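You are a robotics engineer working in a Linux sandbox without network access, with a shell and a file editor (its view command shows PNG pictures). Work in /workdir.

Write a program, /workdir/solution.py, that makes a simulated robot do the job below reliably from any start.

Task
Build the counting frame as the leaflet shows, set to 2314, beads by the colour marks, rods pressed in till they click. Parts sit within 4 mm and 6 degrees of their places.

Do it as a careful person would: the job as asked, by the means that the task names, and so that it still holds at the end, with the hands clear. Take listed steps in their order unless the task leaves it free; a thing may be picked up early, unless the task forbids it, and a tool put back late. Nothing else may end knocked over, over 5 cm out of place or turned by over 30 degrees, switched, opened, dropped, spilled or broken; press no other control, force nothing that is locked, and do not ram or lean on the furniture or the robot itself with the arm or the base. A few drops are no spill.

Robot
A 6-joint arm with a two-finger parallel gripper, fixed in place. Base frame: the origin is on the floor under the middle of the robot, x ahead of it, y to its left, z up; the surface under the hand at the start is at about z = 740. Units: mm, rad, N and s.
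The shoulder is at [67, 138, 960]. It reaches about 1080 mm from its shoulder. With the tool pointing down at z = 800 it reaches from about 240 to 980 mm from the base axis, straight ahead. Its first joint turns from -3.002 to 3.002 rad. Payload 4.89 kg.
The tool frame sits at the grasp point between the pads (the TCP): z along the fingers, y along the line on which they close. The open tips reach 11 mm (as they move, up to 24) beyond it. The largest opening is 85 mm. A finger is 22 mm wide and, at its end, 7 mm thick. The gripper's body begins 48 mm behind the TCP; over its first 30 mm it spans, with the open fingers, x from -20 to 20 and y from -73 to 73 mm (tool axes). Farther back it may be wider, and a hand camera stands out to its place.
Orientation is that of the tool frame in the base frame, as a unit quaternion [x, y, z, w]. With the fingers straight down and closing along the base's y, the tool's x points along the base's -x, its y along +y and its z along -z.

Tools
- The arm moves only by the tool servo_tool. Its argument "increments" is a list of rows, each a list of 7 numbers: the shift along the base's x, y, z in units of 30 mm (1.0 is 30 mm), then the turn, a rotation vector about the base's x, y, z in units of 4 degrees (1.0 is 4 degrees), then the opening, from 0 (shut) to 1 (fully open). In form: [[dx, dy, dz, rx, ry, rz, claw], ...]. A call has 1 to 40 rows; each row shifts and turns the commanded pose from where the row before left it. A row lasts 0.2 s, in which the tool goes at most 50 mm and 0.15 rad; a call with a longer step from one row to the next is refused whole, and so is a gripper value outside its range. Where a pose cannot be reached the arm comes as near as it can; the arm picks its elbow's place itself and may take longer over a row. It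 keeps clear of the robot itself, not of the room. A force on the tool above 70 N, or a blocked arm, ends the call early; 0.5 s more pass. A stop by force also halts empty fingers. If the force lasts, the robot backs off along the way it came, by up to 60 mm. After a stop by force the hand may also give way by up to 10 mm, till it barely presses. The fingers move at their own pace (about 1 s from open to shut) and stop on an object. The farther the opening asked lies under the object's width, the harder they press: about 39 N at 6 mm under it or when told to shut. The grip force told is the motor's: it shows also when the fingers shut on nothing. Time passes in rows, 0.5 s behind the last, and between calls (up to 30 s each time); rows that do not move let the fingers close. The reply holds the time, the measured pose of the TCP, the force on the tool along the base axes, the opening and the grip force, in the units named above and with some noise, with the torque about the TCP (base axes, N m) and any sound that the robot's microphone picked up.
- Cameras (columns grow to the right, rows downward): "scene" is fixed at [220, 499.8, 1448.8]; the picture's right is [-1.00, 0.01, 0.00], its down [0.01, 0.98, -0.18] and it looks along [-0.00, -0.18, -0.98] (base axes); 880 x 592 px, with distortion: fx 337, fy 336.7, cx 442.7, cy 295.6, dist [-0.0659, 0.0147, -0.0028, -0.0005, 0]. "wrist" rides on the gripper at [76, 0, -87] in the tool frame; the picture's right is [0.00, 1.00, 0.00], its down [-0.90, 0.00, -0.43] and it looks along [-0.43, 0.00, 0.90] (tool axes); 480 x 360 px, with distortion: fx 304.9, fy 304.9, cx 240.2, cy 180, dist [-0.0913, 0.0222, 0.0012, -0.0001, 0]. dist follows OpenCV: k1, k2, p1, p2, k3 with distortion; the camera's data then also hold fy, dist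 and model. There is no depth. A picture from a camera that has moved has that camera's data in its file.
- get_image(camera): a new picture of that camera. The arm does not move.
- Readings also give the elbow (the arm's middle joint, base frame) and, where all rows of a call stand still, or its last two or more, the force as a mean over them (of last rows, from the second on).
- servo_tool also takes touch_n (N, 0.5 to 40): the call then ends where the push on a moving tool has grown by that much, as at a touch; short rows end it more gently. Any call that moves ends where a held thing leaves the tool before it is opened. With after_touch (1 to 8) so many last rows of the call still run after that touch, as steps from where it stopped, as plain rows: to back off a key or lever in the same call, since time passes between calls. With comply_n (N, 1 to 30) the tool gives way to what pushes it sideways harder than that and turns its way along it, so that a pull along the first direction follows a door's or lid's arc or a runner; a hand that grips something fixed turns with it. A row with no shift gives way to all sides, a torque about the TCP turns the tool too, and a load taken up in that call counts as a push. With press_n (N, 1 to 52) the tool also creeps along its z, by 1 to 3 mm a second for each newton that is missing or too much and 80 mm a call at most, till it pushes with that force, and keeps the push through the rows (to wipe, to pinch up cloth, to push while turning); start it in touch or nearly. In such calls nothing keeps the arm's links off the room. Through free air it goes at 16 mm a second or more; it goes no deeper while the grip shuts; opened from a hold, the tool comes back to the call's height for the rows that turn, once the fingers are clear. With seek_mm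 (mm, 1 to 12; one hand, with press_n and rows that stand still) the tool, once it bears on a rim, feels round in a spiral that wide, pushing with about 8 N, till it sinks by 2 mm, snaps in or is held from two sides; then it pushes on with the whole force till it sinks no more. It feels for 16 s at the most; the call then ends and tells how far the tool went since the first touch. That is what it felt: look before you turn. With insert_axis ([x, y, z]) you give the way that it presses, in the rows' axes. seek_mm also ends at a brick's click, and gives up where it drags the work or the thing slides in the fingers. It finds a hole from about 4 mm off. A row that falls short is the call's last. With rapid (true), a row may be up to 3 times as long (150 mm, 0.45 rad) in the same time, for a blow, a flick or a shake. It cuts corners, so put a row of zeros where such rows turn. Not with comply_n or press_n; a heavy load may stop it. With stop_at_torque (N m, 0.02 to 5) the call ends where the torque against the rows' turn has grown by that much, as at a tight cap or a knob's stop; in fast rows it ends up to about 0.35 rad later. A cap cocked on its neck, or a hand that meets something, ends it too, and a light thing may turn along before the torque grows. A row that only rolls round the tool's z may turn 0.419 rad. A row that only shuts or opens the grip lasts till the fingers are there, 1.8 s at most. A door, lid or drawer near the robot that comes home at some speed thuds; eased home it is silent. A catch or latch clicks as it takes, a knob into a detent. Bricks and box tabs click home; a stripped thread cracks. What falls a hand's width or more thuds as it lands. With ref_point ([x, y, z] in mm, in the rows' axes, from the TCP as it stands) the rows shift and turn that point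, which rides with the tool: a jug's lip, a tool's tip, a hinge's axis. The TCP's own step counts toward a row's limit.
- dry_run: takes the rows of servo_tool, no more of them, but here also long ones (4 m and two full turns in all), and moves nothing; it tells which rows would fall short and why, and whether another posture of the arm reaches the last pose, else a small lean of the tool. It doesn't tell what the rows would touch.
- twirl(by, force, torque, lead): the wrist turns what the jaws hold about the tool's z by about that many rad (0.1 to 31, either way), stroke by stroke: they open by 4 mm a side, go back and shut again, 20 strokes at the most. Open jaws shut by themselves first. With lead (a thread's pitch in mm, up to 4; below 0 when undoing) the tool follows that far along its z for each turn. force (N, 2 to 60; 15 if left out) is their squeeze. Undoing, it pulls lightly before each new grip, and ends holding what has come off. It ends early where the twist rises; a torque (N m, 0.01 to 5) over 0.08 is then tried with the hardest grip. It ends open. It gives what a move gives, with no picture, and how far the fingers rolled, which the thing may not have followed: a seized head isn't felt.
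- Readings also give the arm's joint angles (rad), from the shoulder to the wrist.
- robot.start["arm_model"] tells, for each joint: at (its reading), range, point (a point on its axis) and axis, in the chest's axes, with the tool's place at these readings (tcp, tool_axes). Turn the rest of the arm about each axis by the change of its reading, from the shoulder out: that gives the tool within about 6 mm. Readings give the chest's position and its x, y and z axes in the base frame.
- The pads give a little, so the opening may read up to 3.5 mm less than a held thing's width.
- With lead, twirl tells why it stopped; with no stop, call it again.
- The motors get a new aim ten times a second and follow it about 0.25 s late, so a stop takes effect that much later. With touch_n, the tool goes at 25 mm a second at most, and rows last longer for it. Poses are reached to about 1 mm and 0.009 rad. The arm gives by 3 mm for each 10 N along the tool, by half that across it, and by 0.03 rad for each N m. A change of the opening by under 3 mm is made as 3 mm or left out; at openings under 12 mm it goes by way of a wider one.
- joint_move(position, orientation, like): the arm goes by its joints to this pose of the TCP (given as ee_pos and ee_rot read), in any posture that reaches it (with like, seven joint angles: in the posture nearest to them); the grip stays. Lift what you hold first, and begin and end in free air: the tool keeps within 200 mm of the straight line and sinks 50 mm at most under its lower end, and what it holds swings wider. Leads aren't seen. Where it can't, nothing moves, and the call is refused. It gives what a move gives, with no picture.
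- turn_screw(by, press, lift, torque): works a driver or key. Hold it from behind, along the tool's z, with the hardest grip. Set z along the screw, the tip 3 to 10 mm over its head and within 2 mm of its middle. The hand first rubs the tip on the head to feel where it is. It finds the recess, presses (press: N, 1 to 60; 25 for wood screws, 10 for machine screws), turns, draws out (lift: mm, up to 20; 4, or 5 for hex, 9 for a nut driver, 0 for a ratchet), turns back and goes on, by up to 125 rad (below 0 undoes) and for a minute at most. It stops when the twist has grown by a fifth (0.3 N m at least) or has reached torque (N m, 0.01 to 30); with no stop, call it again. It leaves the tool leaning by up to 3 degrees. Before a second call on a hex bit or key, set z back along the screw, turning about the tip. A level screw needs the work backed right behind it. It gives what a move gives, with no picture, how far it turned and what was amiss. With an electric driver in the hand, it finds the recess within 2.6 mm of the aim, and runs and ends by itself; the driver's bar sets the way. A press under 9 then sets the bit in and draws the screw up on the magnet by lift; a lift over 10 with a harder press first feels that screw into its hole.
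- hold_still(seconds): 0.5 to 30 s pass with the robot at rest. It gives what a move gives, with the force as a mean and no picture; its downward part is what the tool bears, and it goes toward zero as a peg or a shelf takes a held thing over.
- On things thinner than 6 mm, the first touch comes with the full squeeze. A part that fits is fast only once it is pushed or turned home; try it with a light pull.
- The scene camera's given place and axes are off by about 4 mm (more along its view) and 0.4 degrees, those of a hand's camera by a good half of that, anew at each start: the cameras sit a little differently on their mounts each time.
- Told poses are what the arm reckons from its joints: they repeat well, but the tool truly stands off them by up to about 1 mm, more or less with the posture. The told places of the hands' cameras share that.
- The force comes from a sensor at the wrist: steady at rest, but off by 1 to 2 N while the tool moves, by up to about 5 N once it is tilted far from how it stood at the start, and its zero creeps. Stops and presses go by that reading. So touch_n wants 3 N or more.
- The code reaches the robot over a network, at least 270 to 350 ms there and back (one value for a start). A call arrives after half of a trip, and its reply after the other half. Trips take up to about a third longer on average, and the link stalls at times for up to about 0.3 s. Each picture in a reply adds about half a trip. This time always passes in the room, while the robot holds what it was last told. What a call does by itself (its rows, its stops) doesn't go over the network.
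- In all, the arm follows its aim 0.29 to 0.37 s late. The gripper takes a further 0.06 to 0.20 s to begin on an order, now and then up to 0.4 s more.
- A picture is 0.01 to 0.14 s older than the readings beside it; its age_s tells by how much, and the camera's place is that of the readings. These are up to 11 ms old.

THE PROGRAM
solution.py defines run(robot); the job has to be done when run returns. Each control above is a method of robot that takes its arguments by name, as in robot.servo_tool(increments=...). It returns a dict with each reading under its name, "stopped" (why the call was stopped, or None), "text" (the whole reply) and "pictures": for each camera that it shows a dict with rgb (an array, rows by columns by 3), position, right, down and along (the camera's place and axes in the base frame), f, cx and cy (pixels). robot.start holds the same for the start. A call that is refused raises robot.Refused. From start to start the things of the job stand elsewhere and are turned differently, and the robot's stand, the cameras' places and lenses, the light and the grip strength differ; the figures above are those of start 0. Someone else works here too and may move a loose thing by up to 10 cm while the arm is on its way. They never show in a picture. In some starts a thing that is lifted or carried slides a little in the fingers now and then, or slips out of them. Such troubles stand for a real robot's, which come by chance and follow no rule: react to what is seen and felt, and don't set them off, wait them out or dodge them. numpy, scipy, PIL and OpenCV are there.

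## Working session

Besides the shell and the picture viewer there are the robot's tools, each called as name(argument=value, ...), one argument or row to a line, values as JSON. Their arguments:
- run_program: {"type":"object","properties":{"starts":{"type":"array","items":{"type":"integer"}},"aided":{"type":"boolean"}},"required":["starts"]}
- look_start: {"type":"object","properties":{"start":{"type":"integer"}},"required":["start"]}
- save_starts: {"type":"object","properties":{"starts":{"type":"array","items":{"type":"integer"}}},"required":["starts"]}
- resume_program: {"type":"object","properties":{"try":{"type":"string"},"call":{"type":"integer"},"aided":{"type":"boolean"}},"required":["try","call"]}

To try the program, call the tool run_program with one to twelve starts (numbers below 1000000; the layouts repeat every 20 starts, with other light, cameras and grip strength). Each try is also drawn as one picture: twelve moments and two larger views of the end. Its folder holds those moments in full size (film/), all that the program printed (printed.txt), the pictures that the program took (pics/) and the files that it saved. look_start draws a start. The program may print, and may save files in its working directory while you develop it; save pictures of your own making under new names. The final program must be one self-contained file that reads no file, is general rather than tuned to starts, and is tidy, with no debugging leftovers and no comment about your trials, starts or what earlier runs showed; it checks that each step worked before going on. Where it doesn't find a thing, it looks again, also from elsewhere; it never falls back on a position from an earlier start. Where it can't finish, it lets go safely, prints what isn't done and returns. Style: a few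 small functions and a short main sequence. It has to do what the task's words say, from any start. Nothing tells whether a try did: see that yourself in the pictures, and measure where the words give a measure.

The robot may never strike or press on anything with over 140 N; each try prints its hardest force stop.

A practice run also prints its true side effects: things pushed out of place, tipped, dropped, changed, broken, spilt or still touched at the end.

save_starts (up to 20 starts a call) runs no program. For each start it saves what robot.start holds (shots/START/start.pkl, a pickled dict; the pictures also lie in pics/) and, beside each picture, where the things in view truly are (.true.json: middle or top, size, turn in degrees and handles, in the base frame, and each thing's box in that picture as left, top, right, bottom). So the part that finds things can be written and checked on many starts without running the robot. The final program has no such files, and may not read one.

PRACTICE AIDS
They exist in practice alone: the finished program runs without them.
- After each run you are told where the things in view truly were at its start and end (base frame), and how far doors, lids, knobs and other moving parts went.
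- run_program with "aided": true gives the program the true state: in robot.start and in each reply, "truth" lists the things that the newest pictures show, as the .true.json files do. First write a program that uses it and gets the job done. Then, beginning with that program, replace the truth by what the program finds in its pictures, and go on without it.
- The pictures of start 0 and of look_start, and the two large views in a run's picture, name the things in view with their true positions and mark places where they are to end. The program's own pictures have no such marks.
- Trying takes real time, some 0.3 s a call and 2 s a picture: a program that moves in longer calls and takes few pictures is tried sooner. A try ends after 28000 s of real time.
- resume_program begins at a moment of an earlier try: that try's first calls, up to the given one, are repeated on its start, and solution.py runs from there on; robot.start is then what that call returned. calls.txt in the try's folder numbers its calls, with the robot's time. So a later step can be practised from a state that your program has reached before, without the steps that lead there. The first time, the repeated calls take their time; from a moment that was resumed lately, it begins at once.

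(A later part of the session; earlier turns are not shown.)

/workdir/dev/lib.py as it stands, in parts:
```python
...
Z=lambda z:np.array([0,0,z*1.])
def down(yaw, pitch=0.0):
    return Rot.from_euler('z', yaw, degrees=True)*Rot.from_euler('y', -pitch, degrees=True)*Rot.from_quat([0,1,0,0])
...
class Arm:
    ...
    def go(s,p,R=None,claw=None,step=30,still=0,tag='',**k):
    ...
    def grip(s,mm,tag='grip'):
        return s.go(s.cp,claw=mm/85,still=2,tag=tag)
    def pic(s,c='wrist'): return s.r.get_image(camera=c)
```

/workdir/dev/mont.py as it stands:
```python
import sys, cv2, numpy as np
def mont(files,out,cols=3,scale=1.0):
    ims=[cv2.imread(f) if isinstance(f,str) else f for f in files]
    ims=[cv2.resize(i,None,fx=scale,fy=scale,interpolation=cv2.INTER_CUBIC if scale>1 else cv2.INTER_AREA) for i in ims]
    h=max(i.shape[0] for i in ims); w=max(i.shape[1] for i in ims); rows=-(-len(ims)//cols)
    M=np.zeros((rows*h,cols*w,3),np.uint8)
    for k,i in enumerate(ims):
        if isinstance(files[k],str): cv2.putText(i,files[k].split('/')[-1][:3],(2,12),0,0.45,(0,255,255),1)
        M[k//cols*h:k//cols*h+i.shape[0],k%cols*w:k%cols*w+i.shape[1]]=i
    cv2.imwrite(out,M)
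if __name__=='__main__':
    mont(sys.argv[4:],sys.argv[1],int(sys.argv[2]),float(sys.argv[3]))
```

run_program(
  starts=[1],
  aided=true,
)

```text
start 1: the program ran to its end; ended at 64 s after 34 calls; force stops 0; side effects: none; picture: runs/003_start1/film.png
truly, at the start (base frame, mm): counting bead middle [735.0, 318.0, 757.0], turned -45.0 degrees; counting bead middle [253.0, 542.0, 757.0], turned 46.0 degrees; counting bead middle [750.0, 189.0, 757.0], turned -31.0 degrees; counting bead middle [318.0, 559.0, 757.0], turned -45.0 degrees; counting bead middle [590.0, 180.0, 757.0], turned -45.0 degrees; counting bead middle [832.0, 223.0, 753.0], turned 69.0 degrees; counting bead middle [366.0, 496.0, 757.0], turned -45.0 degrees; counting bead middle [683.0, 112.0, 757.0], turned -72.0 degrees; counting bead middle [317.0, 437.0, 757.0], turned -45.0 degrees; counting bead middle [665.0, 247.0, 757.0], turned -45.0 degrees; top bar middle [460.0, 318.0, 757.0], turned -42.0 degrees; wooden rod middle [380.0, 615.0, 821.0], turned -135.0 degrees; wooden rod middle [417.0, 652.0, 821.0], turned -135.0 degrees; wooden rod middle [417.0, 578.0, 821.0], turned -135.0 degrees; wooden rod middle [454.0, 615.0, 821.0], turned -135.0 degrees; counting frame base middle [555.0, 414.0, 764.0], turned -45.0 degrees
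truly, at the end (base frame, mm): counting bead middle [254.0, 542.0, 757.0], turned 46.0 degrees; counting bead middle [319.0, 559.0, 757.0], turned -45.0 degrees; counting bead middle [591.0, 181.0, 757.0], turned -45.0 degrees; counting bead middle [367.0, 497.0, 757.0], turned -45.0 degrees; counting bead middle [683.0, 112.0, 757.0], turned -72.0 degrees; counting bead middle [317.0, 438.0, 757.0], turned -45.0 degrees; counting bead middle [665.0, 248.0, 757.0], turned -45.0 degrees; top bar middle [460.0, 319.0, 757.0], turned -42.0 degrees; wooden rod middle [381.0, 616.0, 821.0], turned -135.0 degrees; wooden rod middle [418.0, 652.0, 821.0], turned -135.0 degrees; wooden rod middle [490.0, 480.0, 826.0], turned -133.0 degrees; wooden rod middle [455.0, 616.0, 821.0], turned -135.0 degrees; counting frame base middle [555.0, 414.0, 764.0], turned -45.0 degrees; craft board middle [527.0, 386.0, 744.0], turned -45.0 degrees; rod holder middle [418.0, 616.0, 763.0], turned -45.0 degrees; leaflet middle [646.0, 823.0, 873.0], turned -45.0 degrees
-0.3, 0.5, -0.1] w 30.4 0.1 t 16.1  mean force: [-0.27, 0.61, 0.01]
small to [417.  578.3 930. ] err [-0.3  0.3  0.5] rot [-0.04  0.11  0.03] F [-0.2, 0.6, -0.2] w 30.4 0.0 t 17.7  mean force: [-0.26, 0.59, -0.02]
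small to [417.  578.3 931. ] err [-0.1  0.1  0.3] rot [-0.04  0.11  0.03] F [-0.1, 0.5, 0.1] w 30.4 0.1 t 19.2  mean force: [-0.29, 0.49, -0.03]
small to [417.  578.3 930. ] err [0.2 0.  0.4] rot [-0.04  0.11  0.03] F [0.0, 0.6, -0.3] w 30.4 0.0 t 20.8  mean force: [-0.08, 0.55, -0.26]
 to [417.  578.3 862. ] err [-0.2 -0.7 -0.1] rot [-0.04  0.11  0.03] F [0.1, 0.7, 0.3] w 30.4 0.1 t 23.2 
grip to [417.  578.3 862. ] err [-0.1 -0.5  0. ] rot [0.06 0.15 0.03] F [-0.3, 0.6, 0.4] w 9.7 44.3 t 25.8  mean force: [-0.14, 0.78, 0.51]
 to [417.  578.3 900. ] err [-0.1 -0.5  0.3] rot [-0.04  0.11  0.03] F [-0.6, 0.6, -0.2] w 9.7 44.2 t 28.0 
 to [417.  578.3 960. ] err [-0.4 -0.7  0.4] rot [-0.04  0.11  0.03] F [-0.2, 0.4, -0.1] w 9.7 43.5 t 29.4 
 to [489.24 479.76 960.  ] err [-0.44 -0.56  0.3 ] rot [0.06 0.15 0.03] F [-0.1, 0.6, 0.0] w 9.7 43.7 t 31.8 
 to [489.24 479.76 892.  ] err [-0.44 -0.56  0.4 ] rot [-0.04  0.11  0.03] F [-0.7, 0.3, 0.1] w 9.7 43.5 t 34.2  mean force: [-0.31, 0.48, -0.4]
touch to [489.24 479.76 870.  ] err [-0.64 -0.56  0.  ] rot [-0.04  0.11  0.03] F [-0.2, 0.8, 0.3] w 9.7 44.1 t 37.8 
seek to [489.24 479.76 870.  ] err [-0.64  0.64 -3.8 ] rot [-0.12 -0.3  -0.33] F [-0.1, -1.4, 8.0] w 9.7 43.8 t 56.0  mean force: [-0.76, -0.03, 7.74] the tool went since the first touch: [-0.3, 0.9, -1.0]
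 to [488.6 480.4 866.2] err [0.  0.1 0. ] rot [-0.06 -0.15 -0.33] F [-0.3, -1.4, 8.2] w 9.7 43.8 t 58.2  mean force: [-0.42, -1.39, 8.23]
grip to [488.6 480.4 866.2] err [0.  0.1 0.2] rot [-0.12 -0.3  -0.33] F [-0.5, 0.6, 0.0] w 25.5 0.0 t 60.6  mean force: [-0.43, 0.56, 0.18]
 to [489.24 479.76 940.  ] err [-1.84 -0.46 -3.8 ] rot [0.21 0.09 0.18] F [-0.7, 0.3, -0.3] w 25.5 0.1 t 62.6 
[{'name': 'wooden rod', 'centre': [381.0, 616.0, 821.0], 'size': [10.0, 10.0, 130.0], 'yaw': -135.0, 'tilt': 0, 'foot_top_z': [756.0, 886.0]}, {'name': 'wooden rod', 'centre': [418.0, 652.0, 821.0], 'size': [10.0, 10.0, 130.0], 'yaw': -135.0, 'tilt': 0, 'foot_top_z': [756.0, 886.0]}, {'name': 'wooden rod', 'centre': [490.0, 480.0, 826.0], 'size': [10.0, 10.0, 130.0], 'yaw': -133.0, 'tilt': 0, 'foot_top_z': [761.0, 891.0]}, {'name': 'wooden rod', 'centre': [455.0, 616.0, 821.0], 'size': [10.0, 10.0, 130.0], 'yaw': -135.0, 'tilt': 0, 'foot_top_z': [756.0, 886.0]}]
```

```bash
cd /workdir; d=$(ls -d runs/* | tail -1); cat $d/printed.txt | cut -c1-420;  python3 dev/mont.py dev/a.png 3 1.1 $(ls $d/pics/*wrist.png | tail -n 9)
```

```text
 to [ 417.   578.3 1000. ] err [-0.2  0.   0.2] rot [-0.15  0.06  0.03] F [-0.4, 0.6, -0.1] w 30.4 0.0 t 3.2 
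 to [417.  578.3 930. ] err [-0.2 -0.5  0.3] rot [-0.04  0.11  0.03] F [0.0, 0.8, 0.2] w 30.4 0.1 t 4.8 
 to [417.  578.3 930. ] err [-0.3 -0.6  0.4] rot [-0.04  0.11  0.03] F [0.0, 0.6, 0.3] w 30.4 0.0 t 6.6  mean force: [-0.1, 0.66, 0.02]
 to [417.  578.3 930. ] err [-0.3 -0.6  0.4] rot [-0.04  0.11  0.03] F [-0.1, 0.8, 0.0] w 30.4 0.1 t 8.3  mean force: [-0.1, 0.67, 0.03]
small to [417.3 578.3 930. ] err [-0.6 -0.6  0.4] rot [-0.04  0.11  0.03] F [-0.2, 0.7, -0.1] w 30.4 0.1 t 9.9  mean force: [-0.08, 0.68, 0.03]
small to [417.6 578.3 930. ] err [ 0.1 -0.7  0.5] rot [-0.04  0.11  0.03] F [0.0, 0.8, 0.0] w 30.4 0.0 t 11.4  mean force: [-0.08, 0.68, 0.06]
small to [417.3 578.3 930. ] err [ 0.5 -0.7  0.5] rot [-0.04  0.11  0.03] F [-0.1, 0.6, 0.1] w 30.4 0.0 t 13.0  mean force: [-0.08, 0.7, 0.08]
small to [417.  578.3 930. ] err [ 0.8 -0.7  0.5] rot [-0.04  0.11  0.03] F [-0.2, 0.7, -0.1] w 30.4 0.0 t 14.6  mean force: [-0.06, 0.7, 0.05]
small to [417.  578.8 930. ] err [-0.3 -0.2  0.4] rot [-0.04  0.11  0.03] F [-0.3, 0.5, -0.1] w 30.4 0.1 t 16.1  mean force: [-0.27, 0.61, 0.01]
small to [417.  578.3 930. ] err [-0.3  0.3  0.5] rot [-0.04  0.11  0.03] F [-0.2, 0.6, -0.2] w 30.4 0.0 t 17.7  mean force: [-0.26, 0.59, -0.02]
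small to [417.  578.3 931. ] err [-0.1  0.1  0.3] rot [-0.04  0.11  0.03] F [-0.1, 0.5, 0.1] w 30.4 0.1 t 19.2  mean force: [-0.29, 0.49, -0.03]
small to [417.  578.3 930. ] err [0.2 0.  0.4] rot [-0.04  0.11  0.03] F [0.0, 0.6, -0.3] w 30.4 0.0 t 20.8  mean force: [-0.08, 0.55, -0.26]
 to [417.  578.3 862. ] err [-0.2 -0.7 -0.1] rot [-0.04  0.11  0.03] F [0.1, 0.7, 0.3] w 30.4 0.1 t 23.2 
grip to [417.  578.3 862. ] err [-0.1 -0.5  0. ] rot [0.06 0.15 0.03] F [-0.3, 0.6, 0.4] w 9.7 44.3 t 25.8  mean force: [-0.14, 0.78, 0.51]
 to [417.  578.3 900. ] err [-0.1 -0.5  0.3] rot [-0.04  0.11  0.03] F [-0.6, 0.6, -0.2] w 9.7 44.2 t 28.0 
 to [417.  578.3 960. ] err [-0.4 -0.7  0.4] rot [-0.04  0.11  0.03] F [-0.2, 0.4, -0.1] w 9.7 43.5 t 29.4 
 to [489.24 479.76 960.  ] err [-0.44 -0.56  0.3 ] rot [0.06 0.15 0.03] F [-0.1, 0.6, 0.0] w 9.7 43.7 t 31.8 
 to [489.24 479.76 892.  ] err [-0.44 -0.56  0.4 ] rot [-0.04  0.11  0.03] F [-0.7, 0.3, 0.1] w 9.7 43.5 t 34.2  mean force: [-0.31, 0.48, -0.4]
touch to [489.24 479.76 870.  ] err [-0.64 -0.56  0.  ] rot [-0.04  0.11  0.03] F [-0.2, 0.8, 0.3] w 9.7 44.1 t 37.8 
seek to [489.24 479.76 870.  ] err [-0.64  0.64 -3.8 ] rot [-0.12 -0.3  -0.33] F [-0.1, -1.4, 8.0] w 9.7 43.8 t 56.0  mean force: [-0.76, -0.03, 7.74] the tool went since the first touch: [-0.3, 0.9, -1.0]
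 to [488.6 480.4 866.2] err [0.  0.1 0. ] rot [-0.06 -0.15 -0.33] F [-0.3, -1.4, 8.2] w 9.7 43.8 t 58.2  mean force: [-0.42, -1.39, 8.23]
grip to [488.6 480.4 866.2] err [0.  0.1 0.2] rot [-0.12 -0.3  -0.33] F [-0.5, 0.6, 0.0] w 25.5 0.0 t 60.6  mean force: [-0.43, 0.56, 0.18]
 to [489.24 479.76 940.  ] err [-1.84 -0.46 -3.8 ] rot [0.21 0.09 0.18] F [-0.7, 0.3, -0.3] w 25.5 0.1 t 62.6 
[{'name': 'wooden rod', 'centre': [381.0, 616.0, 821.0], 'size': [10.0, 10.0, 130.0], 'yaw': -135.0, 'tilt': 0, 'foot_top_z': [756.0, 886.0]}, {'name': 'wooden rod', 'centre': [418.0, 652.0, 821.0], 'size': [10.0, 10.0, 130.0], 'yaw': -135.0, 'tilt': 0, 'foot_top_z': [756.0, 886.0]}, {'name': 'wooden rod', 'centre': [490.0, 480.0, 826.0], 'size': [10.0, 10.0, 130.0], 'yaw': -133.0, 'tilt': 0, 'foot_top_z': [761.0, 89
```

View /workdir/dev/a.png

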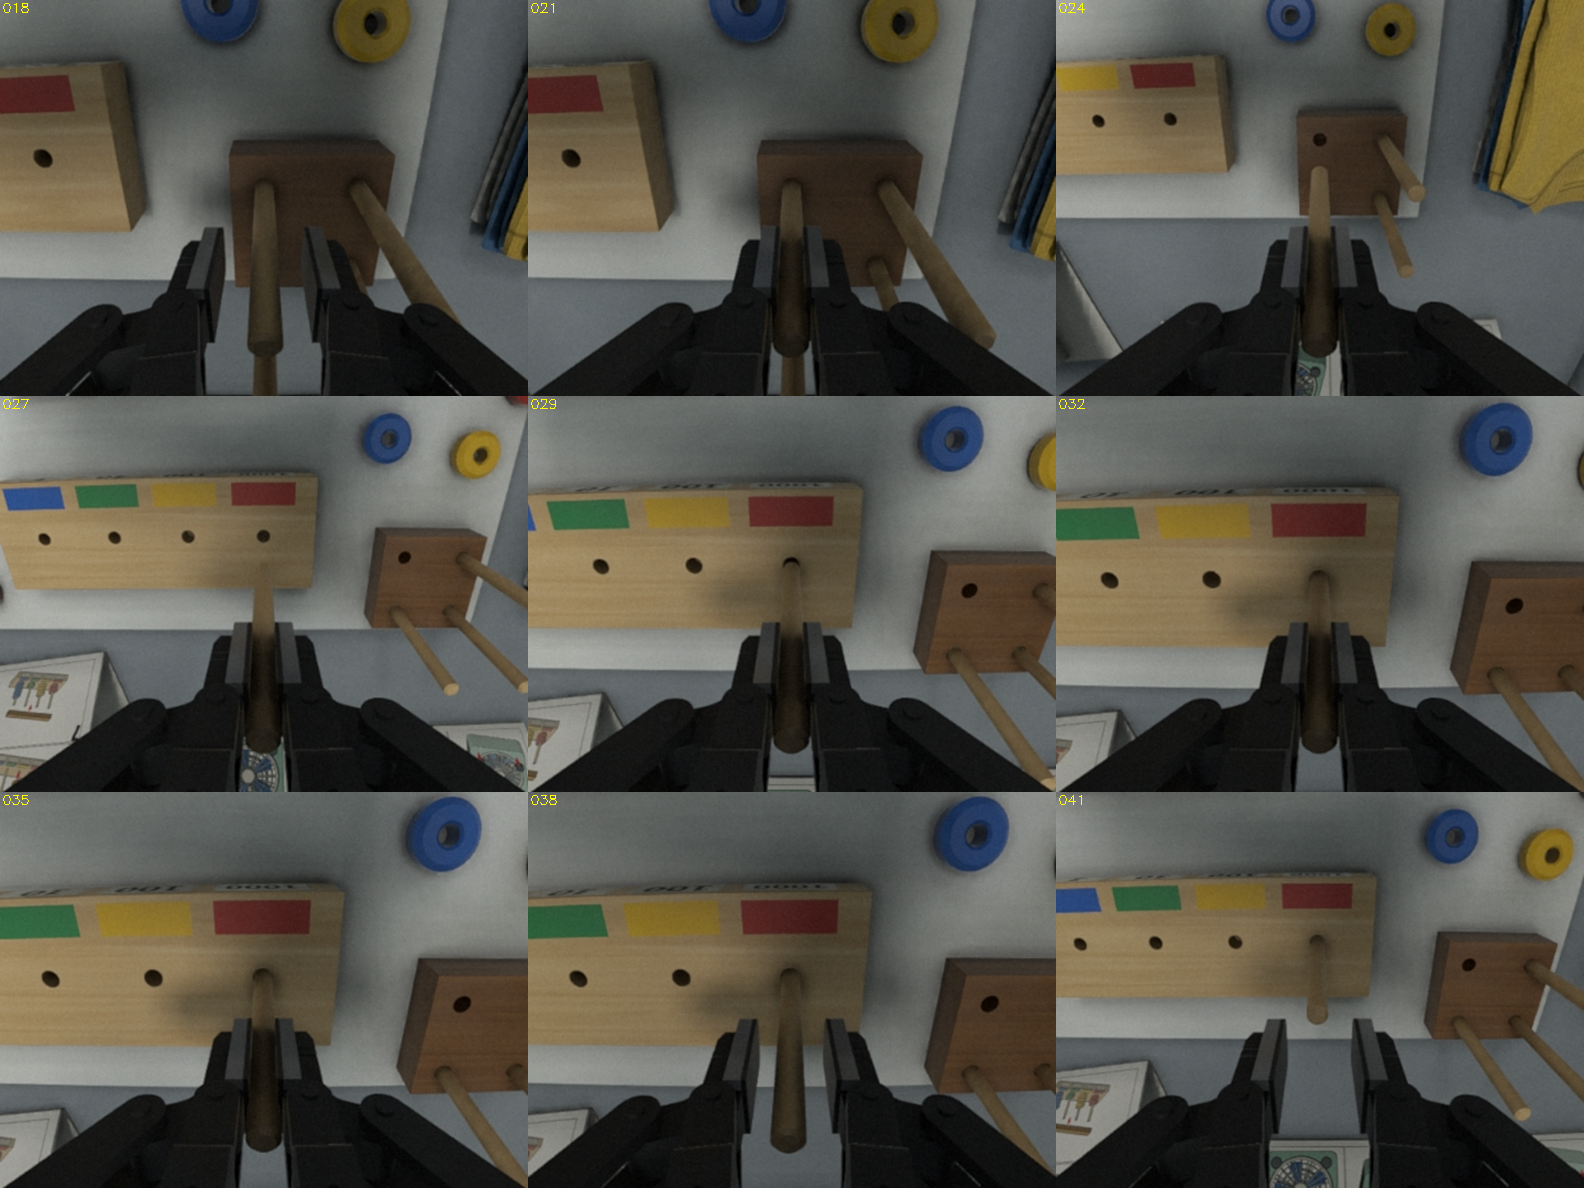

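```bash
cd /workdir; cat > dev/e3.py <<'EOF'
def run(robot):
    a=Arm(robot)
    u=np.array([1,-1,0])/2**.5; v=np.array([1,1,0])/2**.5
    B=np.array([555.2,413.8,0.])
    def sync():
        a.cp=a.p.copy()
    def fine(p,R=None):
        a.go(p+Z(12),R); a.cp=a.p.copy(); a.go(p)
    for k,rod in enumerate([[417,578.3,0],[453.8,615,0],[380.2,615,0],[417,651.8,0]]):
        rod=np.array(rod)
        a.go(rod+Z(940),down(45),claw=30/85); sync()
        a.go(rod+Z(862),step=20)
        a.grip(0)
        a.go(rod+Z(1010),step=20)
        H=B+(-93+62*k)*u
        a.go(H+Z(1010)); sync()
        a.go(H+Z(895)); sync()
        a.go(H+Z(860),step=2,touch_n=5,tag='touch')
        a.go(a.cp,still=10,press_n=[15,20,30,40][k],tag='press')
        a.go(a.cp,still=3)
        a.grip(25)
        a.go(a.cp+Z(80)); o=a.pic(); sync()
        print([(t['centre'],t['tilt']) for t in o['truth'] if t['name'] in('wooden rod','counting frame base')])
    a.pic('scene')
    for k,b in [(0,[735,318,0]),(3,[665,247,0])]:
        b=np.array(b,float)
        a.go(b+Z(950),down(-45),claw=60/85); sync()
        a.go(b+Z(820)); a.pic(); sync()
        a.go(b+Z(774),step=15); a.pic()
        a.grip(0); a.pic()
        a.go(b+Z(950)); a.pic()
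        H=B+(-93+62*k)*u
        a.go(H+Z(950)); sync()
        a.go(H+Z(920)); a.pic(); sync()
        a.go(H+Z(846),step=4,touch_n=4,tag='thread'); a.pic()
        a.grip(50); a.pic()
        a.go(a.cp+Z(110)); o=a.pic(); sync()
        print([(t['centre'],t['tilt']) for t in o['truth'] if t['name']=='counting bead'])
EOF
cat dev/lib.py dev/e3.py > solution.py
```

```text
(no output)
```

run_program(
  starts=[1],
  aided=true,
)

```text
start 1: the program ran to its end; ended at 166 s after 85 calls; force stops 0; side effects: none; picture: runs/004_start1/film.png
truly, at the start (base frame, mm): counting bead middle [735.0, 318.0, 757.0], turned -45.0 degrees; counting bead middle [253.0, 542.0, 757.0], turned 46.0 degrees; counting bead middle [750.0, 189.0, 757.0], turned -31.0 degrees; counting bead middle [318.0, 559.0, 757.0], turned -45.0 degrees; counting bead middle [590.0, 180.0, 757.0], turned -45.0 degrees; counting bead middle [832.0, 223.0, 753.0], turned 69.0 degrees; counting bead middle [366.0, 496.0, 757.0], turned -45.0 degrees; counting bead middle [683.0, 112.0, 757.0], turned -72.0 degrees; counting bead middle [317.0, 437.0, 757.0], turned -45.0 degrees; counting bead middle [665.0, 247.0, 757.0], turned -45.0 degrees; top bar middle [460.0, 318.0, 757.0], turned -42.0 degrees; wooden rod middle [380.0, 615.0, 821.0], turned -135.0 degrees; wooden rod middle [417.0, 652.0, 821.0], turned -135.0 degrees; wooden rod middle [417.0, 578.0, 821.0], turned -135.0 degrees; wooden rod middle [454.0, 615.0, 821.0], turned -135.0 degrees; counting frame base middle [555.0, 414.0, 764.0], turned -45.0 degrees
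truly, at the end (base frame, mm): counting bead middle [490.0, 479.0, 789.0], turned -45.0 degrees; counting bead middle [253.0, 542.0, 757.0], turned 46.0 degrees; counting bead middle [750.0, 189.0, 757.0], turned -31.0 degrees; counting bead middle [318.0, 559.0, 757.0], turned -45.0 degrees; counting bead middle [591.0, 180.0, 757.0], turned -45.0 degrees; counting bead middle [832.0, 223.0, 753.0], turned 69.0 degrees; counting bead middle [367.0, 497.0, 757.0], turned -45.0 degrees; counting bead middle [683.0, 112.0, 757.0], turned -72.0 degrees; counting bead middle [317.0, 437.0, 757.0], turned -45.0 degrees; counting bead middle [621.0, 348.0, 789.0], turned -45.0 degrees; top bar middle [460.0, 318.0, 757.0], turned -42.0 degrees; wooden rod middle [577.0, 392.0, 825.0], turned -135.0 degrees; wooden rod middle [621.0, 348.0, 825.0], turned -135.0 degrees; wooden rod middle [490.0, 480.0, 825.0], turned -135.0 degrees; wooden rod middle [534.0, 436.0, 825.0], turned -135.0 degrees; counting frame base middle [556.0, 414.0, 764.0], turned -45.0 degrees
mean force: [-0.39, 0.45, 0.31]
 to [735. 318. 950.] err [ 0.  -0.4  0.7] rot [-0.15 -0.06 -0.03] F [-0.3, 0.6, -0.2] w 36.1 43.5 t 124.2 
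 to [489.44 479.56 950.  ] err [-0.84  0.34  0.2 ] rot [ 0.09  0.21 -0.03] F [-0.3, 0.5, -0.2] w 36.1 43.9 t 127.8 
 to [489.44 479.56 920.  ] err [ 0.46 -0.46  0.3 ] rot [ 0.04  0.11 -0.03] F [-0.4, 1.1, 0.1] w 36.1 44.2 t 129.2 
thread to [489.44 479.56 846.  ] err [ 0.26 -0.36  0.1 ] rot [ 0.04  0.11 -0.03] F [-0.2, 1.0, 0.2] w 36.1 43.9 t 134.4 
grip to [489.44 479.56 846.  ] err [ 0.26 -0.26  0.3 ] rot [ 0.04  0.11 -0.03] F [-0.4, 0.8, 0.3] w 49.9 0.0 t 136.8  mean force: [-0.35, 0.72, 0.4]
 to [489.44 479.56 956.  ] err [ 0.06 -0.36  0.  ] rot [ 0.04  0.11 -0.03] F [-0.1, 1.1, -0.3] w 49.9 0.1 t 139.0 
[([490.0, 479.0, 789.0], 0), ([253.0, 542.0, 757.0], 0), ([750.0, 189.0, 757.0], 0), ([318.0, 559.0, 757.0], 0), ([591.0, 180.0, 757.0], 0), ([832.0, 223.0, 753.0], 17), ([367.0, 497.0, 757.0], 0), ([683.0, 112.0, 757.0], 0), ([317.0, 437.0, 757.0], 0), ([665.0, 248.0, 757.0], 0)]
 to [665. 247. 950.] err [ 0.8  0.1 -0.5] rot [ 0.09  0.21 -0.03] F [0.1, 0.5, -0.3] w 60.0 0.0 t 142.4 
 to [665. 247. 820.] err [-0.1  0.4  0.5] rot [-0.06  0.15 -0.03] F [-0.4, 0.6, -0.2] w 60.0 0.1 t 144.4 
 to [665. 247. 774.] err [-0.2  0.6  0.1] rot [-0.06  0.15 -0.03] F [-0.1, 0.4, 0.0] w 60.0 0.0 t 146.6 
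grip to [665. 247. 774.] err [-0.2  0.6  0.3] rot [-0.06  0.15 -0.03] F [-0.2, 0.6, 0.4] w 36.1 42.0 t 149.2  mean force: [-0.13, 0.59, 0.09]
 to [665. 247. 950.] err [-0.3  0.1  0.1] rot [-0.06  0.15 -0.03] F [-0.9, 0.8, -0.2] w 36.1 42.4 t 151.8 
 to [620.96 348.04 950.  ] err [-0.46  0.36  0.  ] rot [ 0.04  0.11 -0.03] F [-0.2, 0.5, -0.2] w 36.1 42.4 t 154.0 
 to [620.96 348.04 920.  ] err [ 0.14 -0.54  0.  ] rot [ 0.04  0.11 -0.03] F [-0.6, 0.6, 0.0] w 36.1 41.9 t 155.3 
thread to [620.96 348.04 846.  ] err [ 0.54 -0.14  0.  ] rot [-0.06  0.15 -0.03] F [-0.6, 0.2, 0.2] w 36.1 42.7 t 160.5 
grip to [620.96 348.04 846.  ] err [ 0.54 -0.04  0.  ] rot [ 0.04  0.11 -0.03] F [-0.6, 0.3, 0.3] w 49.9 0.1 t 162.9  mean force: [-0.57, 0.4, 0.18]
 to [620.96 348.04 956.  ] err [-0.06 -0.34 -0.1 ] rot [ 0.04  0.11 -0.03] F [-0.5, 0.8, -0.3] w 49.9 0.0 t 165.2 
[([490.0, 479.0, 789.0], 0), ([253.0, 542.0, 757.0], 0), ([750.0, 189.0, 757.0], 0), ([318.0, 559.0, 757.0], 0), ([591.0, 180.0, 757.0], 0), ([832.0, 223.0, 753.0], 17), ([367.0, 497.0, 757.0], 0), ([683.0, 112.0, 757.0], 0), ([317.0, 437.0, 757.0], 0), ([621.0, 348.0, 789.0], 0)]
```

```bash
cd /workdir; d=$(ls -d runs/* | tail -1); grep -A4 -E "^(touch|thread)" $d/printed.txt | cut -c1-260;  python3 dev/mont.py dev/a.png 3 1.1 $(ls $d/pics/*wrist.png | tail -n 9)
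```

```text
touch to [489.44 479.56 860.  ] err [-0.04  0.24  7.2 ] rot [ 0.    0.   -0.08] F [-0.3, 0.7, 0.9] w 9.7 43.9 t 18.0 stopped in row 18: the force on the tool changed by as much as was asked; the commanded pose now lies on the row's line, as far along as the to
press to [489.4 479.8 867.2] err [-0.1 -0.4 -1.3] rot [ 0.04 -0.11  0.03] F [-3.5, -1.9, 15.2] w 9.7 43.8 t 21.2  mean force: [-3.07, -1.47, 13.68] heard: snap
 to [489.3 479.4 865.9] err [0.  0.1 0. ] rot [ 0.04 -0.11  0.03] F [-3.4, -2.0, 15.6] w 9.7 43.7 t 22.9  mean force: [-3.38, -1.82, 15.33]
grip to [489.3 479.4 865.9] err [-0.1  0.   0. ] rot [ 0.19 -0.17  0.03] F [-0.6, 0.8, 0.1] w 25.5 0.1 t 25.3  mean force: [-0.53, 0.51, 0.3]
 to [489.3 479.4 945.9] err [ 0.   0.5 -6.7] rot [ 0.19 -0.17  0.03] F [0.1, 0.3, 0.1] w 25.5 0.1 t 26.9 
--
touch to [533.28 435.72 860.  ] err [ 0.42 -0.02  7.4 ] rot [ 0.19 -0.17  0.03] F [-0.2, 0.3, 0.6] w 9.7 43.9 t 44.0 stopped in row 17: the force on the tool changed by as much as was asked; the commanded pose now lies on the row's line, as far along as the to
press to [533.7 435.7 867.4] err [ 0.   0.5 -1.2] rot [ 0.19 -0.17  0.03] F [-4.5, -2.3, 19.6] w 9.7 43.6 t 47.2  mean force: [-4.0, -1.74, 17.59] heard: snap
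 to [533.7 436.2 866.2] err [0.1 0.  0. ] rot [ 0.19 -0.17  0.03] F [-4.4, -2.2, 19.6] w 9.7 44.0 t 49.0  mean force: [-4.55, -2.22, 19.54]
grip to [533.7 436.2 866.2] err [-0.1 -0.1  0. ] rot [ 0.24 -0.27  0.03] F [-0.3, 0.3, 0.0] w 25.5 0.1 t 51.6  mean force: [-0.43, 0.36, 0.08]
 to [533.7 436.2 946.2] err [-0.5 -0.3 -8.8] rot [-0.04  0.11  0.03] F [-0.4, 0.6, -0.4] w 25.5 0.1 t 53.1 
--
touch to [577.12 391.88 860.  ] err [0.28 0.62 7.6 ] rot [-0.04  0.11  0.03] F [-0.4, 0.6, 1.1] w 9.7 44.0 t 72.0 stopped in row 16: the force on the tool changed by as much as was asked; the commanded pose now lies on the row's line, as far along as the tool 
press to [577.4 392.5 867.6] err [ 0.5  0.2 -4.9] rot [ 0.24 -0.27  0.03] F [-3.9, -0.4, 26.6] w 9.7 43.8 t 75.2  mean force: [-3.62, -0.39, 23.69] heard: snap
 to [577.9 392.7 862.7] err [0.1 0.  0. ] rot [ 0.24 -0.27  0.03] F [-4.0, -0.2, 26.8] w 9.7 44.4 t 76.9  mean force: [-3.88, -0.3, 26.63]
grip to [577.9 392.7 862.7] err [-0.1  0.   0. ] rot [ 0.24 -0.27  0.03] F [-0.3, 0.5, 0.0] w 25.5 0.1 t 79.7  mean force: [-0.55, 0.27, -0.04]
 to [577.9 392.7 942.7] err [ -0.8  -0.8 -12.6] rot [0.   0.   0.03] F [-0.7, 0.3, -0.3] w 25.5 0.0 t 81.2 
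--
touch to [620.96 348.04 860.  ] err [0.24 0.16 7.5 ] rot [-0.04  0.11  0.03] F [-0.2, 0.6, -0.1] w 9.7 43.9 t 100.9 stopped in row 17: the force on the tool changed by as much as was asked; the commanded pose now lies on the row's line, as far along as the too
press to [621.2 348.2 867.5] err [  0.7   0.7 -25.4] rot [ 0.39 -0.34  0.03] F [-3.2, 1.7, 29.4] w 9.7 43.8 t 104.0  mean force: [-2.6, 0.82, 22.36] heard: snap
 to [621.9 348.9 842.1] err [0. 0. 0.] rot [ 0.39 -0.34  0.03] F [-3.1, 1.6, 29.6] w 9.7 43.7 t 105.8  mean force: [-3.19, 1.69, 29.51]
grip to [621.9 348.9 842.1] err [0.  0.1 0.4] rot [ 0.24 -0.27  0.03] F [-0.3, 0.5, 1.0] w 25.5 0.0 t 108.6  mean force: [-0.36, 0.46, 0.83]
 to [621.9 348.9 922.1] err [ -0.9  -1.  -14.3] rot [-0.11 -0.04  0.03] F [-0.4, 1.0, 0.3] w 25.5 0.1 t 110.1 
--
thread to [489.44 479.56 846.  ] err [ 0.26 -0.36  0.1 ] rot [ 0.04  0.11 -0.03] F [-0.2, 1.0, 0.2] w 36.1 43.9 t 134.4 
grip to [489.44 479.56 846.  ] err [ 0.26 -0.26  0.3 ] rot [ 0.04  0.11 -0.03] F [-0.4, 0.8, 0.3] w 49.9 0.0 t 136.8  mean force: [-0.35, 0.72, 0.4]
 to [489.44 479.56 956.  ] err [ 0.06 -0.36  0.  ] rot [ 0.04  0.11 -0.03] F [-0.1, 1.1, -0.3] w 49.9 0.1 t 139.0 
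[([490.0, 479.0, 789.0], 0), ([253.0, 542.0, 757.0], 0), ([750.0, 189.0, 757.0], 0), ([318.0, 559.0, 757.0], 0), ([591.0, 180.0, 757.0], 0), ([832.0, 223.0, 753.0], 17), ([367.0, 497.0, 757.0], 0), ([683.0, 112.0, 757.0], 0), ([317.0, 437.0, 757.0], 0), ([665.
 to [665. 247. 950.] err [ 0.8  0.1 -0.5] rot [ 0.09  0.21 -0.03] F [0.1, 0.5, -0.3] w 60.0 0.0 t 142.4 
--
thread to [620.96 348.04 846.  ] err [ 0.54 -0.14  0.  ] rot [-0.06  0.15 -0.03] F [-0.6, 0.2, 0.2] w 36.1 42.7 t 160.5 
grip to [620.96 348.04 846.  ] err [ 0.54 -0.04  0.  ] rot [ 0.04  0.11 -0.03] F [-0.6, 0.3, 0.3] w 49.9 0.1 t 162.9  mean force: [-0.57, 0.4, 0.18]
 to [620.96 348.04 956.  ] err [-0.06 -0.34 -0.1 ] rot [ 0.04  0.11 -0.03] F [-0.5, 0.8, -0.3] w 49.9 0.0 t 165.2 
[([490.0, 479.0, 789.0], 0), ([253.0, 542.0, 757.0], 0), ([750.0, 189.0, 757.0], 0), ([318.0, 559.0, 757.0], 0), ([591.0, 180.0, 757.0], 0), ([832.0, 223.0, 753.0], 17), ([367.0, 497.0, 757.0], 0), ([683.0, 112.0, 757.0], 0), ([317.0, 437.0, 757.0], 0), ([621.
```

View /workdir/dev/a.png

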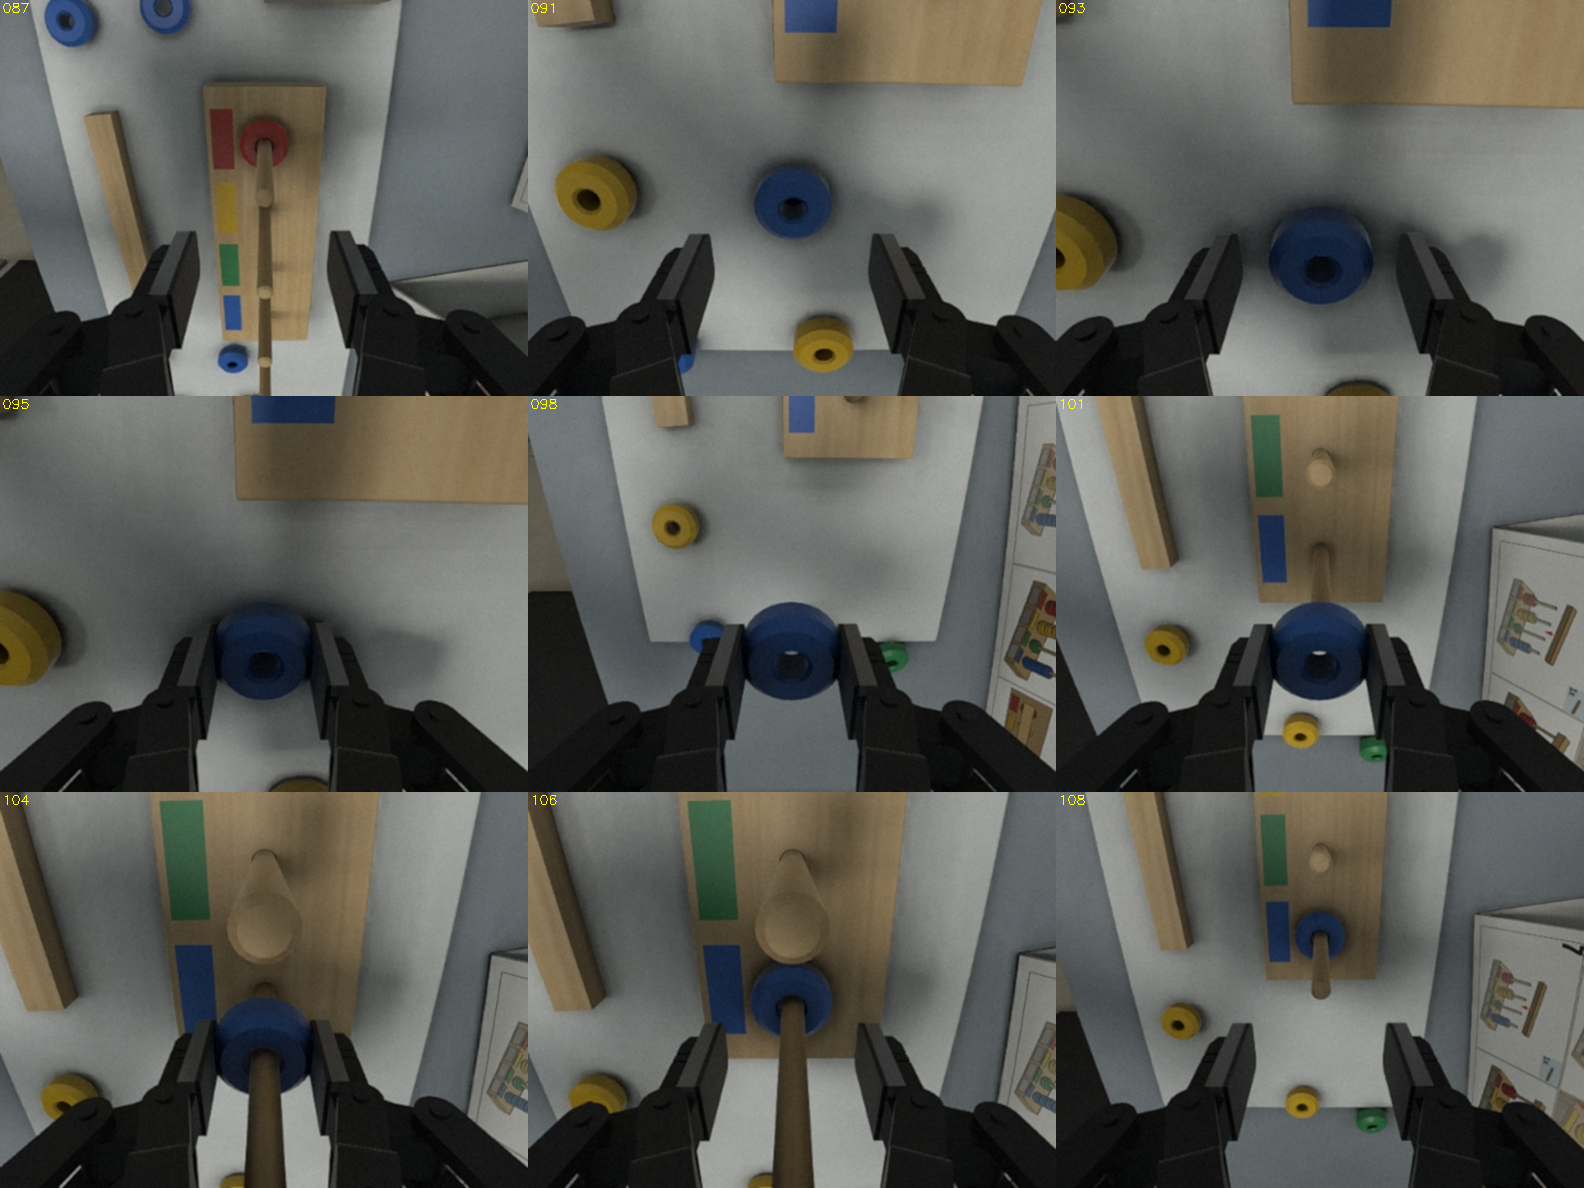

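```bash
cd /workdir; cat > dev/e4.py <<'EOF'
def run(robot):
    a=Arm(robot)
    u=np.array([1,-1,0])/2**.5; v=np.array([1,1,0])/2**.5
    B=np.array([555.5,413.9,0.])
    def sync():
        a.cp=a.p.copy()
    b=np.array([459.9,318.4,0])
    a.go(b+Z(950),down(-42),claw=50/85); sync(); a.pic()
    a.go(b+Z(820)); a.pic(); sync()
    a.go(b+Z(775),step=15); a.pic()
    a.grip(0); a.pic()
    a.go(b+Z(1000)); a.pic()
    a.go([420,460,1100])
    a.go(a.cp,down(-42,-110)); a.pic('scene')
    a.go(a.cp,down(-45)); 
    a.go(B+Z(960)); sync()
    a.go(B+Z(925)); sync(); a.pic()
    a.go(B+Z(890),step=2,touch_n=4,tag='touch'); a.pic(); a.pic('scene')
    a.go(a.cp,still=10,press_n=12,tag='press')
    a.go(a.cp,still=10,press_n=24,tag='press')
    a.go(a.cp,still=10,press_n=35,tag='press'); a.pic()
    a.grip(45)
    a.go(a.cp+Z(110)); o=a.pic(); sync();a.pic('scene')
    print([t for t in o['truth'] if t['name']=='top bar'])
EOF
cat dev/lib.py dev/e4.py > solution.py
```

```text
(no output)
```

resume_program(
  try="004_start1",
  call=85,
  aided=true,
)

```text
start 1: the program ran to its end; ended at 214 s after 28 calls; force stops 0; side effects: none; picture: runs/005_start1/film.png
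truly, at the start (base frame, mm): counting bead middle [735.0, 318.0, 757.0], turned -45.0 degrees; counting bead middle [253.0, 542.0, 757.0], turned 46.0 degrees; counting bead middle [750.0, 189.0, 757.0], turned -31.0 degrees; counting bead middle [318.0, 559.0, 757.0], turned -45.0 degrees; counting bead middle [590.0, 180.0, 757.0], turned -45.0 degrees; counting bead middle [832.0, 223.0, 753.0], turned 69.0 degrees; counting bead middle [366.0, 496.0, 757.0], turned -45.0 degrees; counting bead middle [683.0, 112.0, 757.0], turned -72.0 degrees; counting bead middle [317.0, 437.0, 757.0], turned -45.0 degrees; counting bead middle [665.0, 247.0, 757.0], turned -45.0 degrees; top bar middle [460.0, 318.0, 757.0], turned -42.0 degrees; wooden rod middle [380.0, 615.0, 821.0], turned -135.0 degrees; wooden rod middle [417.0, 652.0, 821.0], turned -135.0 degrees; wooden rod middle [417.0, 578.0, 821.0], turned -135.0 degrees; wooden rod middle [454.0, 615.0, 821.0], turned -135.0 degrees; counting frame base middle [555.0, 414.0, 764.0], turned -45.0 degrees
truly, at the end (base frame, mm): counting bead middle [490.0, 479.0, 789.0], turned -45.0 degrees; counting bead middle [254.0, 542.0, 757.0], turned 46.0 degrees; counting bead middle [751.0, 189.0, 757.0], turned -31.0 degrees; counting bead middle [319.0, 559.0, 757.0], turned -45.0 degrees; counting bead middle [591.0, 180.0, 757.0], turned -45.0 degrees; counting bead middle [832.0, 223.0, 753.0], turned 68.0 degrees; counting bead middle [367.0, 497.0, 757.0], turned -45.0 degrees; counting bead middle [683.0, 112.0, 757.0], turned -72.0 degrees; counting bead middle [317.0, 437.0, 757.0], turned -45.0 degrees; counting bead middle [621.0, 348.0, 789.0], turned -45.0 degrees; top bar middle [556.0, 414.0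, 888.0], turned -45.0 degrees; wooden rod middle [578.0, 392.0, 825.0], turned -135.0 degrees; wooden rod middle [621.0, 348.0, 825.0], turned -135.0 degrees; wooden rod middle [490.0, 480.0, 825.0], turned -135.0 degrees; wooden rod middle [534.0, 436.0, 825.0], turned -135.0 degrees; counting frame base middle [556.0, 414.0, 764.0], turned -45.0 degrees
 to [459.9 318.4 950. ] err [ 0.3 -0.3 -0.2] rot [0.   0.   0.06] F [-0.3, 0.3, -0.4] w 49.9 0.0 t 168.0 
 to [459.9 318.4 820. ] err [ 0.1  0.1 -0.4] rot [ 0.11 -0.04 -0.09] F [-0.3, 0.7, -0.3] w 49.9 0.1 t 170.4 
 to [459.9 318.4 775. ] err [0.1 0.  0. ] rot [ 0.11 -0.04 -0.09] F [-0.3, 0.8, 0.1] w 49.9 0.0 t 172.4 
grip to [459.9 318.4 775. ] err [0.1 0.  0.3] rot [ 0.07 -0.15  0.06] F [-0.5, 0.7, 0.1] w 23.9 43.7 t 175.4  mean force: [-0.39, 0.7, 0.24]
 to [ 459.9  318.4 1000. ] err [-0.6  0.3 -0.5] rot [ 0.11 -0.04 -0.09] F [-0.4, 0.5, -1.1] w 23.9 43.3 t 178.4 
 to [ 420  460 1100] err [0.4 0.3 0. ] rot [ 0.11 -0.04  0.06] F [-0.4, 0.4, -0.8] w 23.9 43.4 t 181.0 
 to [ 420.  460. 1100.] err [0.9 0.2 0.1] rot [-0.12 -0.13 -0.41] F [2.0, -2.9, 7.0] w 23.9 44.1 t 185.2 
 to [ 420.  460. 1100.] err [ 0.7 -0.3  0.5] rot [ 0.12 -0.3  -0.03] F [0.0, 0.8, -0.9] w 23.9 44.1 t 189.8 
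 to [555.5 413.9 960. ] err [1.4 0.1 0. ] rot [ 0.17 -0.19 -0.03] F [-0.2, 0.6, -0.6] w 23.9 44.0 t 192.2 
 to [555.5 413.9 925. ] err [-0.6 -0.4  0.1] rot [ 0.17 -0.19 -0.03] F [-0.7, 1.0, -0.7] w 23.9 44.0 t 193.6 
touch to [555.5 413.9 890. ] err [-0.4 -0.3 16.5] rot [ 0.06 -0.15 -0.03] F [-0.2, 0.5, 0.4] w 23.9 44.2 t 197.2 stopped in row 12: the force on the tool changed by as much as was asked; the commanded pose now lies on the row's line, as far along as the tool got stopped in row 12: the force on the tool changed by as much as was asked; the commanded pose now lies on the row's line, as far along as the tool got
press to [555.1 413.6 906.5] err [0.3 0.2 0. ] rot [ 0.23 -0.34 -0.03] F [-2.1, -0.6, 10.8] w 23.9 43.7 t 201.2  mean force: [-2.05, -0.49, 10.24]
press to [555.4 413.8 906.5] err [ 0.3  0.4 -0.2] rot [ 0.34 -0.39 -0.03] F [-3.9, -1.5, 23.5] w 23.9 43.8 t 204.4  mean force: [-3.99, -1.43, 22.37]
press to [555.7 414.2 906.3] err [ 0.1  0.  -1.6] rot [ 0.46 -0.69 -0.03] F [-4.6, -0.9, 34.0] w 23.9 43.7 t 207.6  mean force: [-3.77, -1.51, 32.48]
grip to [555.8 414.2 904.7] err [0.3 0.3 0.1] rot [ 0.35 -0.64 -0.03] F [-0.4, 0.5, 0.1] w 45.3 0.0 t 210.8  mean force: [-0.53, 0.5, 0.17]
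 to [ 555.8  414.2 1014.7] err [ -1.4  -0.3 -15.9] rot [ 0.12 -0.3  -0.03] F [-0.3, 1.0, -0.3] w 45.3 0.0 t 212.6 
[{'name': 'top bar', 'centre': [556.0, 414.0, 888.0], 'size': [224.0, 24.0, 18.0], 'yaw': -45.0, 'tilt': 0, 'foot_top_z': [879.0, 897.0]}]
```

```bash
cd /workdir; d=$(ls -d runs/* | tail -1); grep  -E "^(touch|thread)" $d/printed.txt | cut -c1-460; python3 - <<EOF
import sys,glob,cv2; sys.path.insert(0,'dev')
from mont import mont
w=sorted(glob.glob('$d/pics/*wrist.png'))[-9:]; s=sorted(glob.glob('$d/pics/*scene.png'))[-3:]
mont([w[i] for i in (0,1,3,5,6,8)]+[cv2.imread(f)[100:460,200:680] for f in s],'dev/a.png',3,1.1)
EOF
```

```text
touch to [555.5 413.9 890. ] err [-0.4 -0.3 16.5] rot [ 0.06 -0.15 -0.03] F [-0.2, 0.5, 0.4] w 23.9 44.2 t 197.2 stopped in row 12: the force on the tool changed by as much as was asked; the commanded pose now lies on the row's line, as far along as the tool got stopped in row 12: the force on the tool changed by as much as was asked; the commanded pose now lies on the row's line, as far along as the tool got
```

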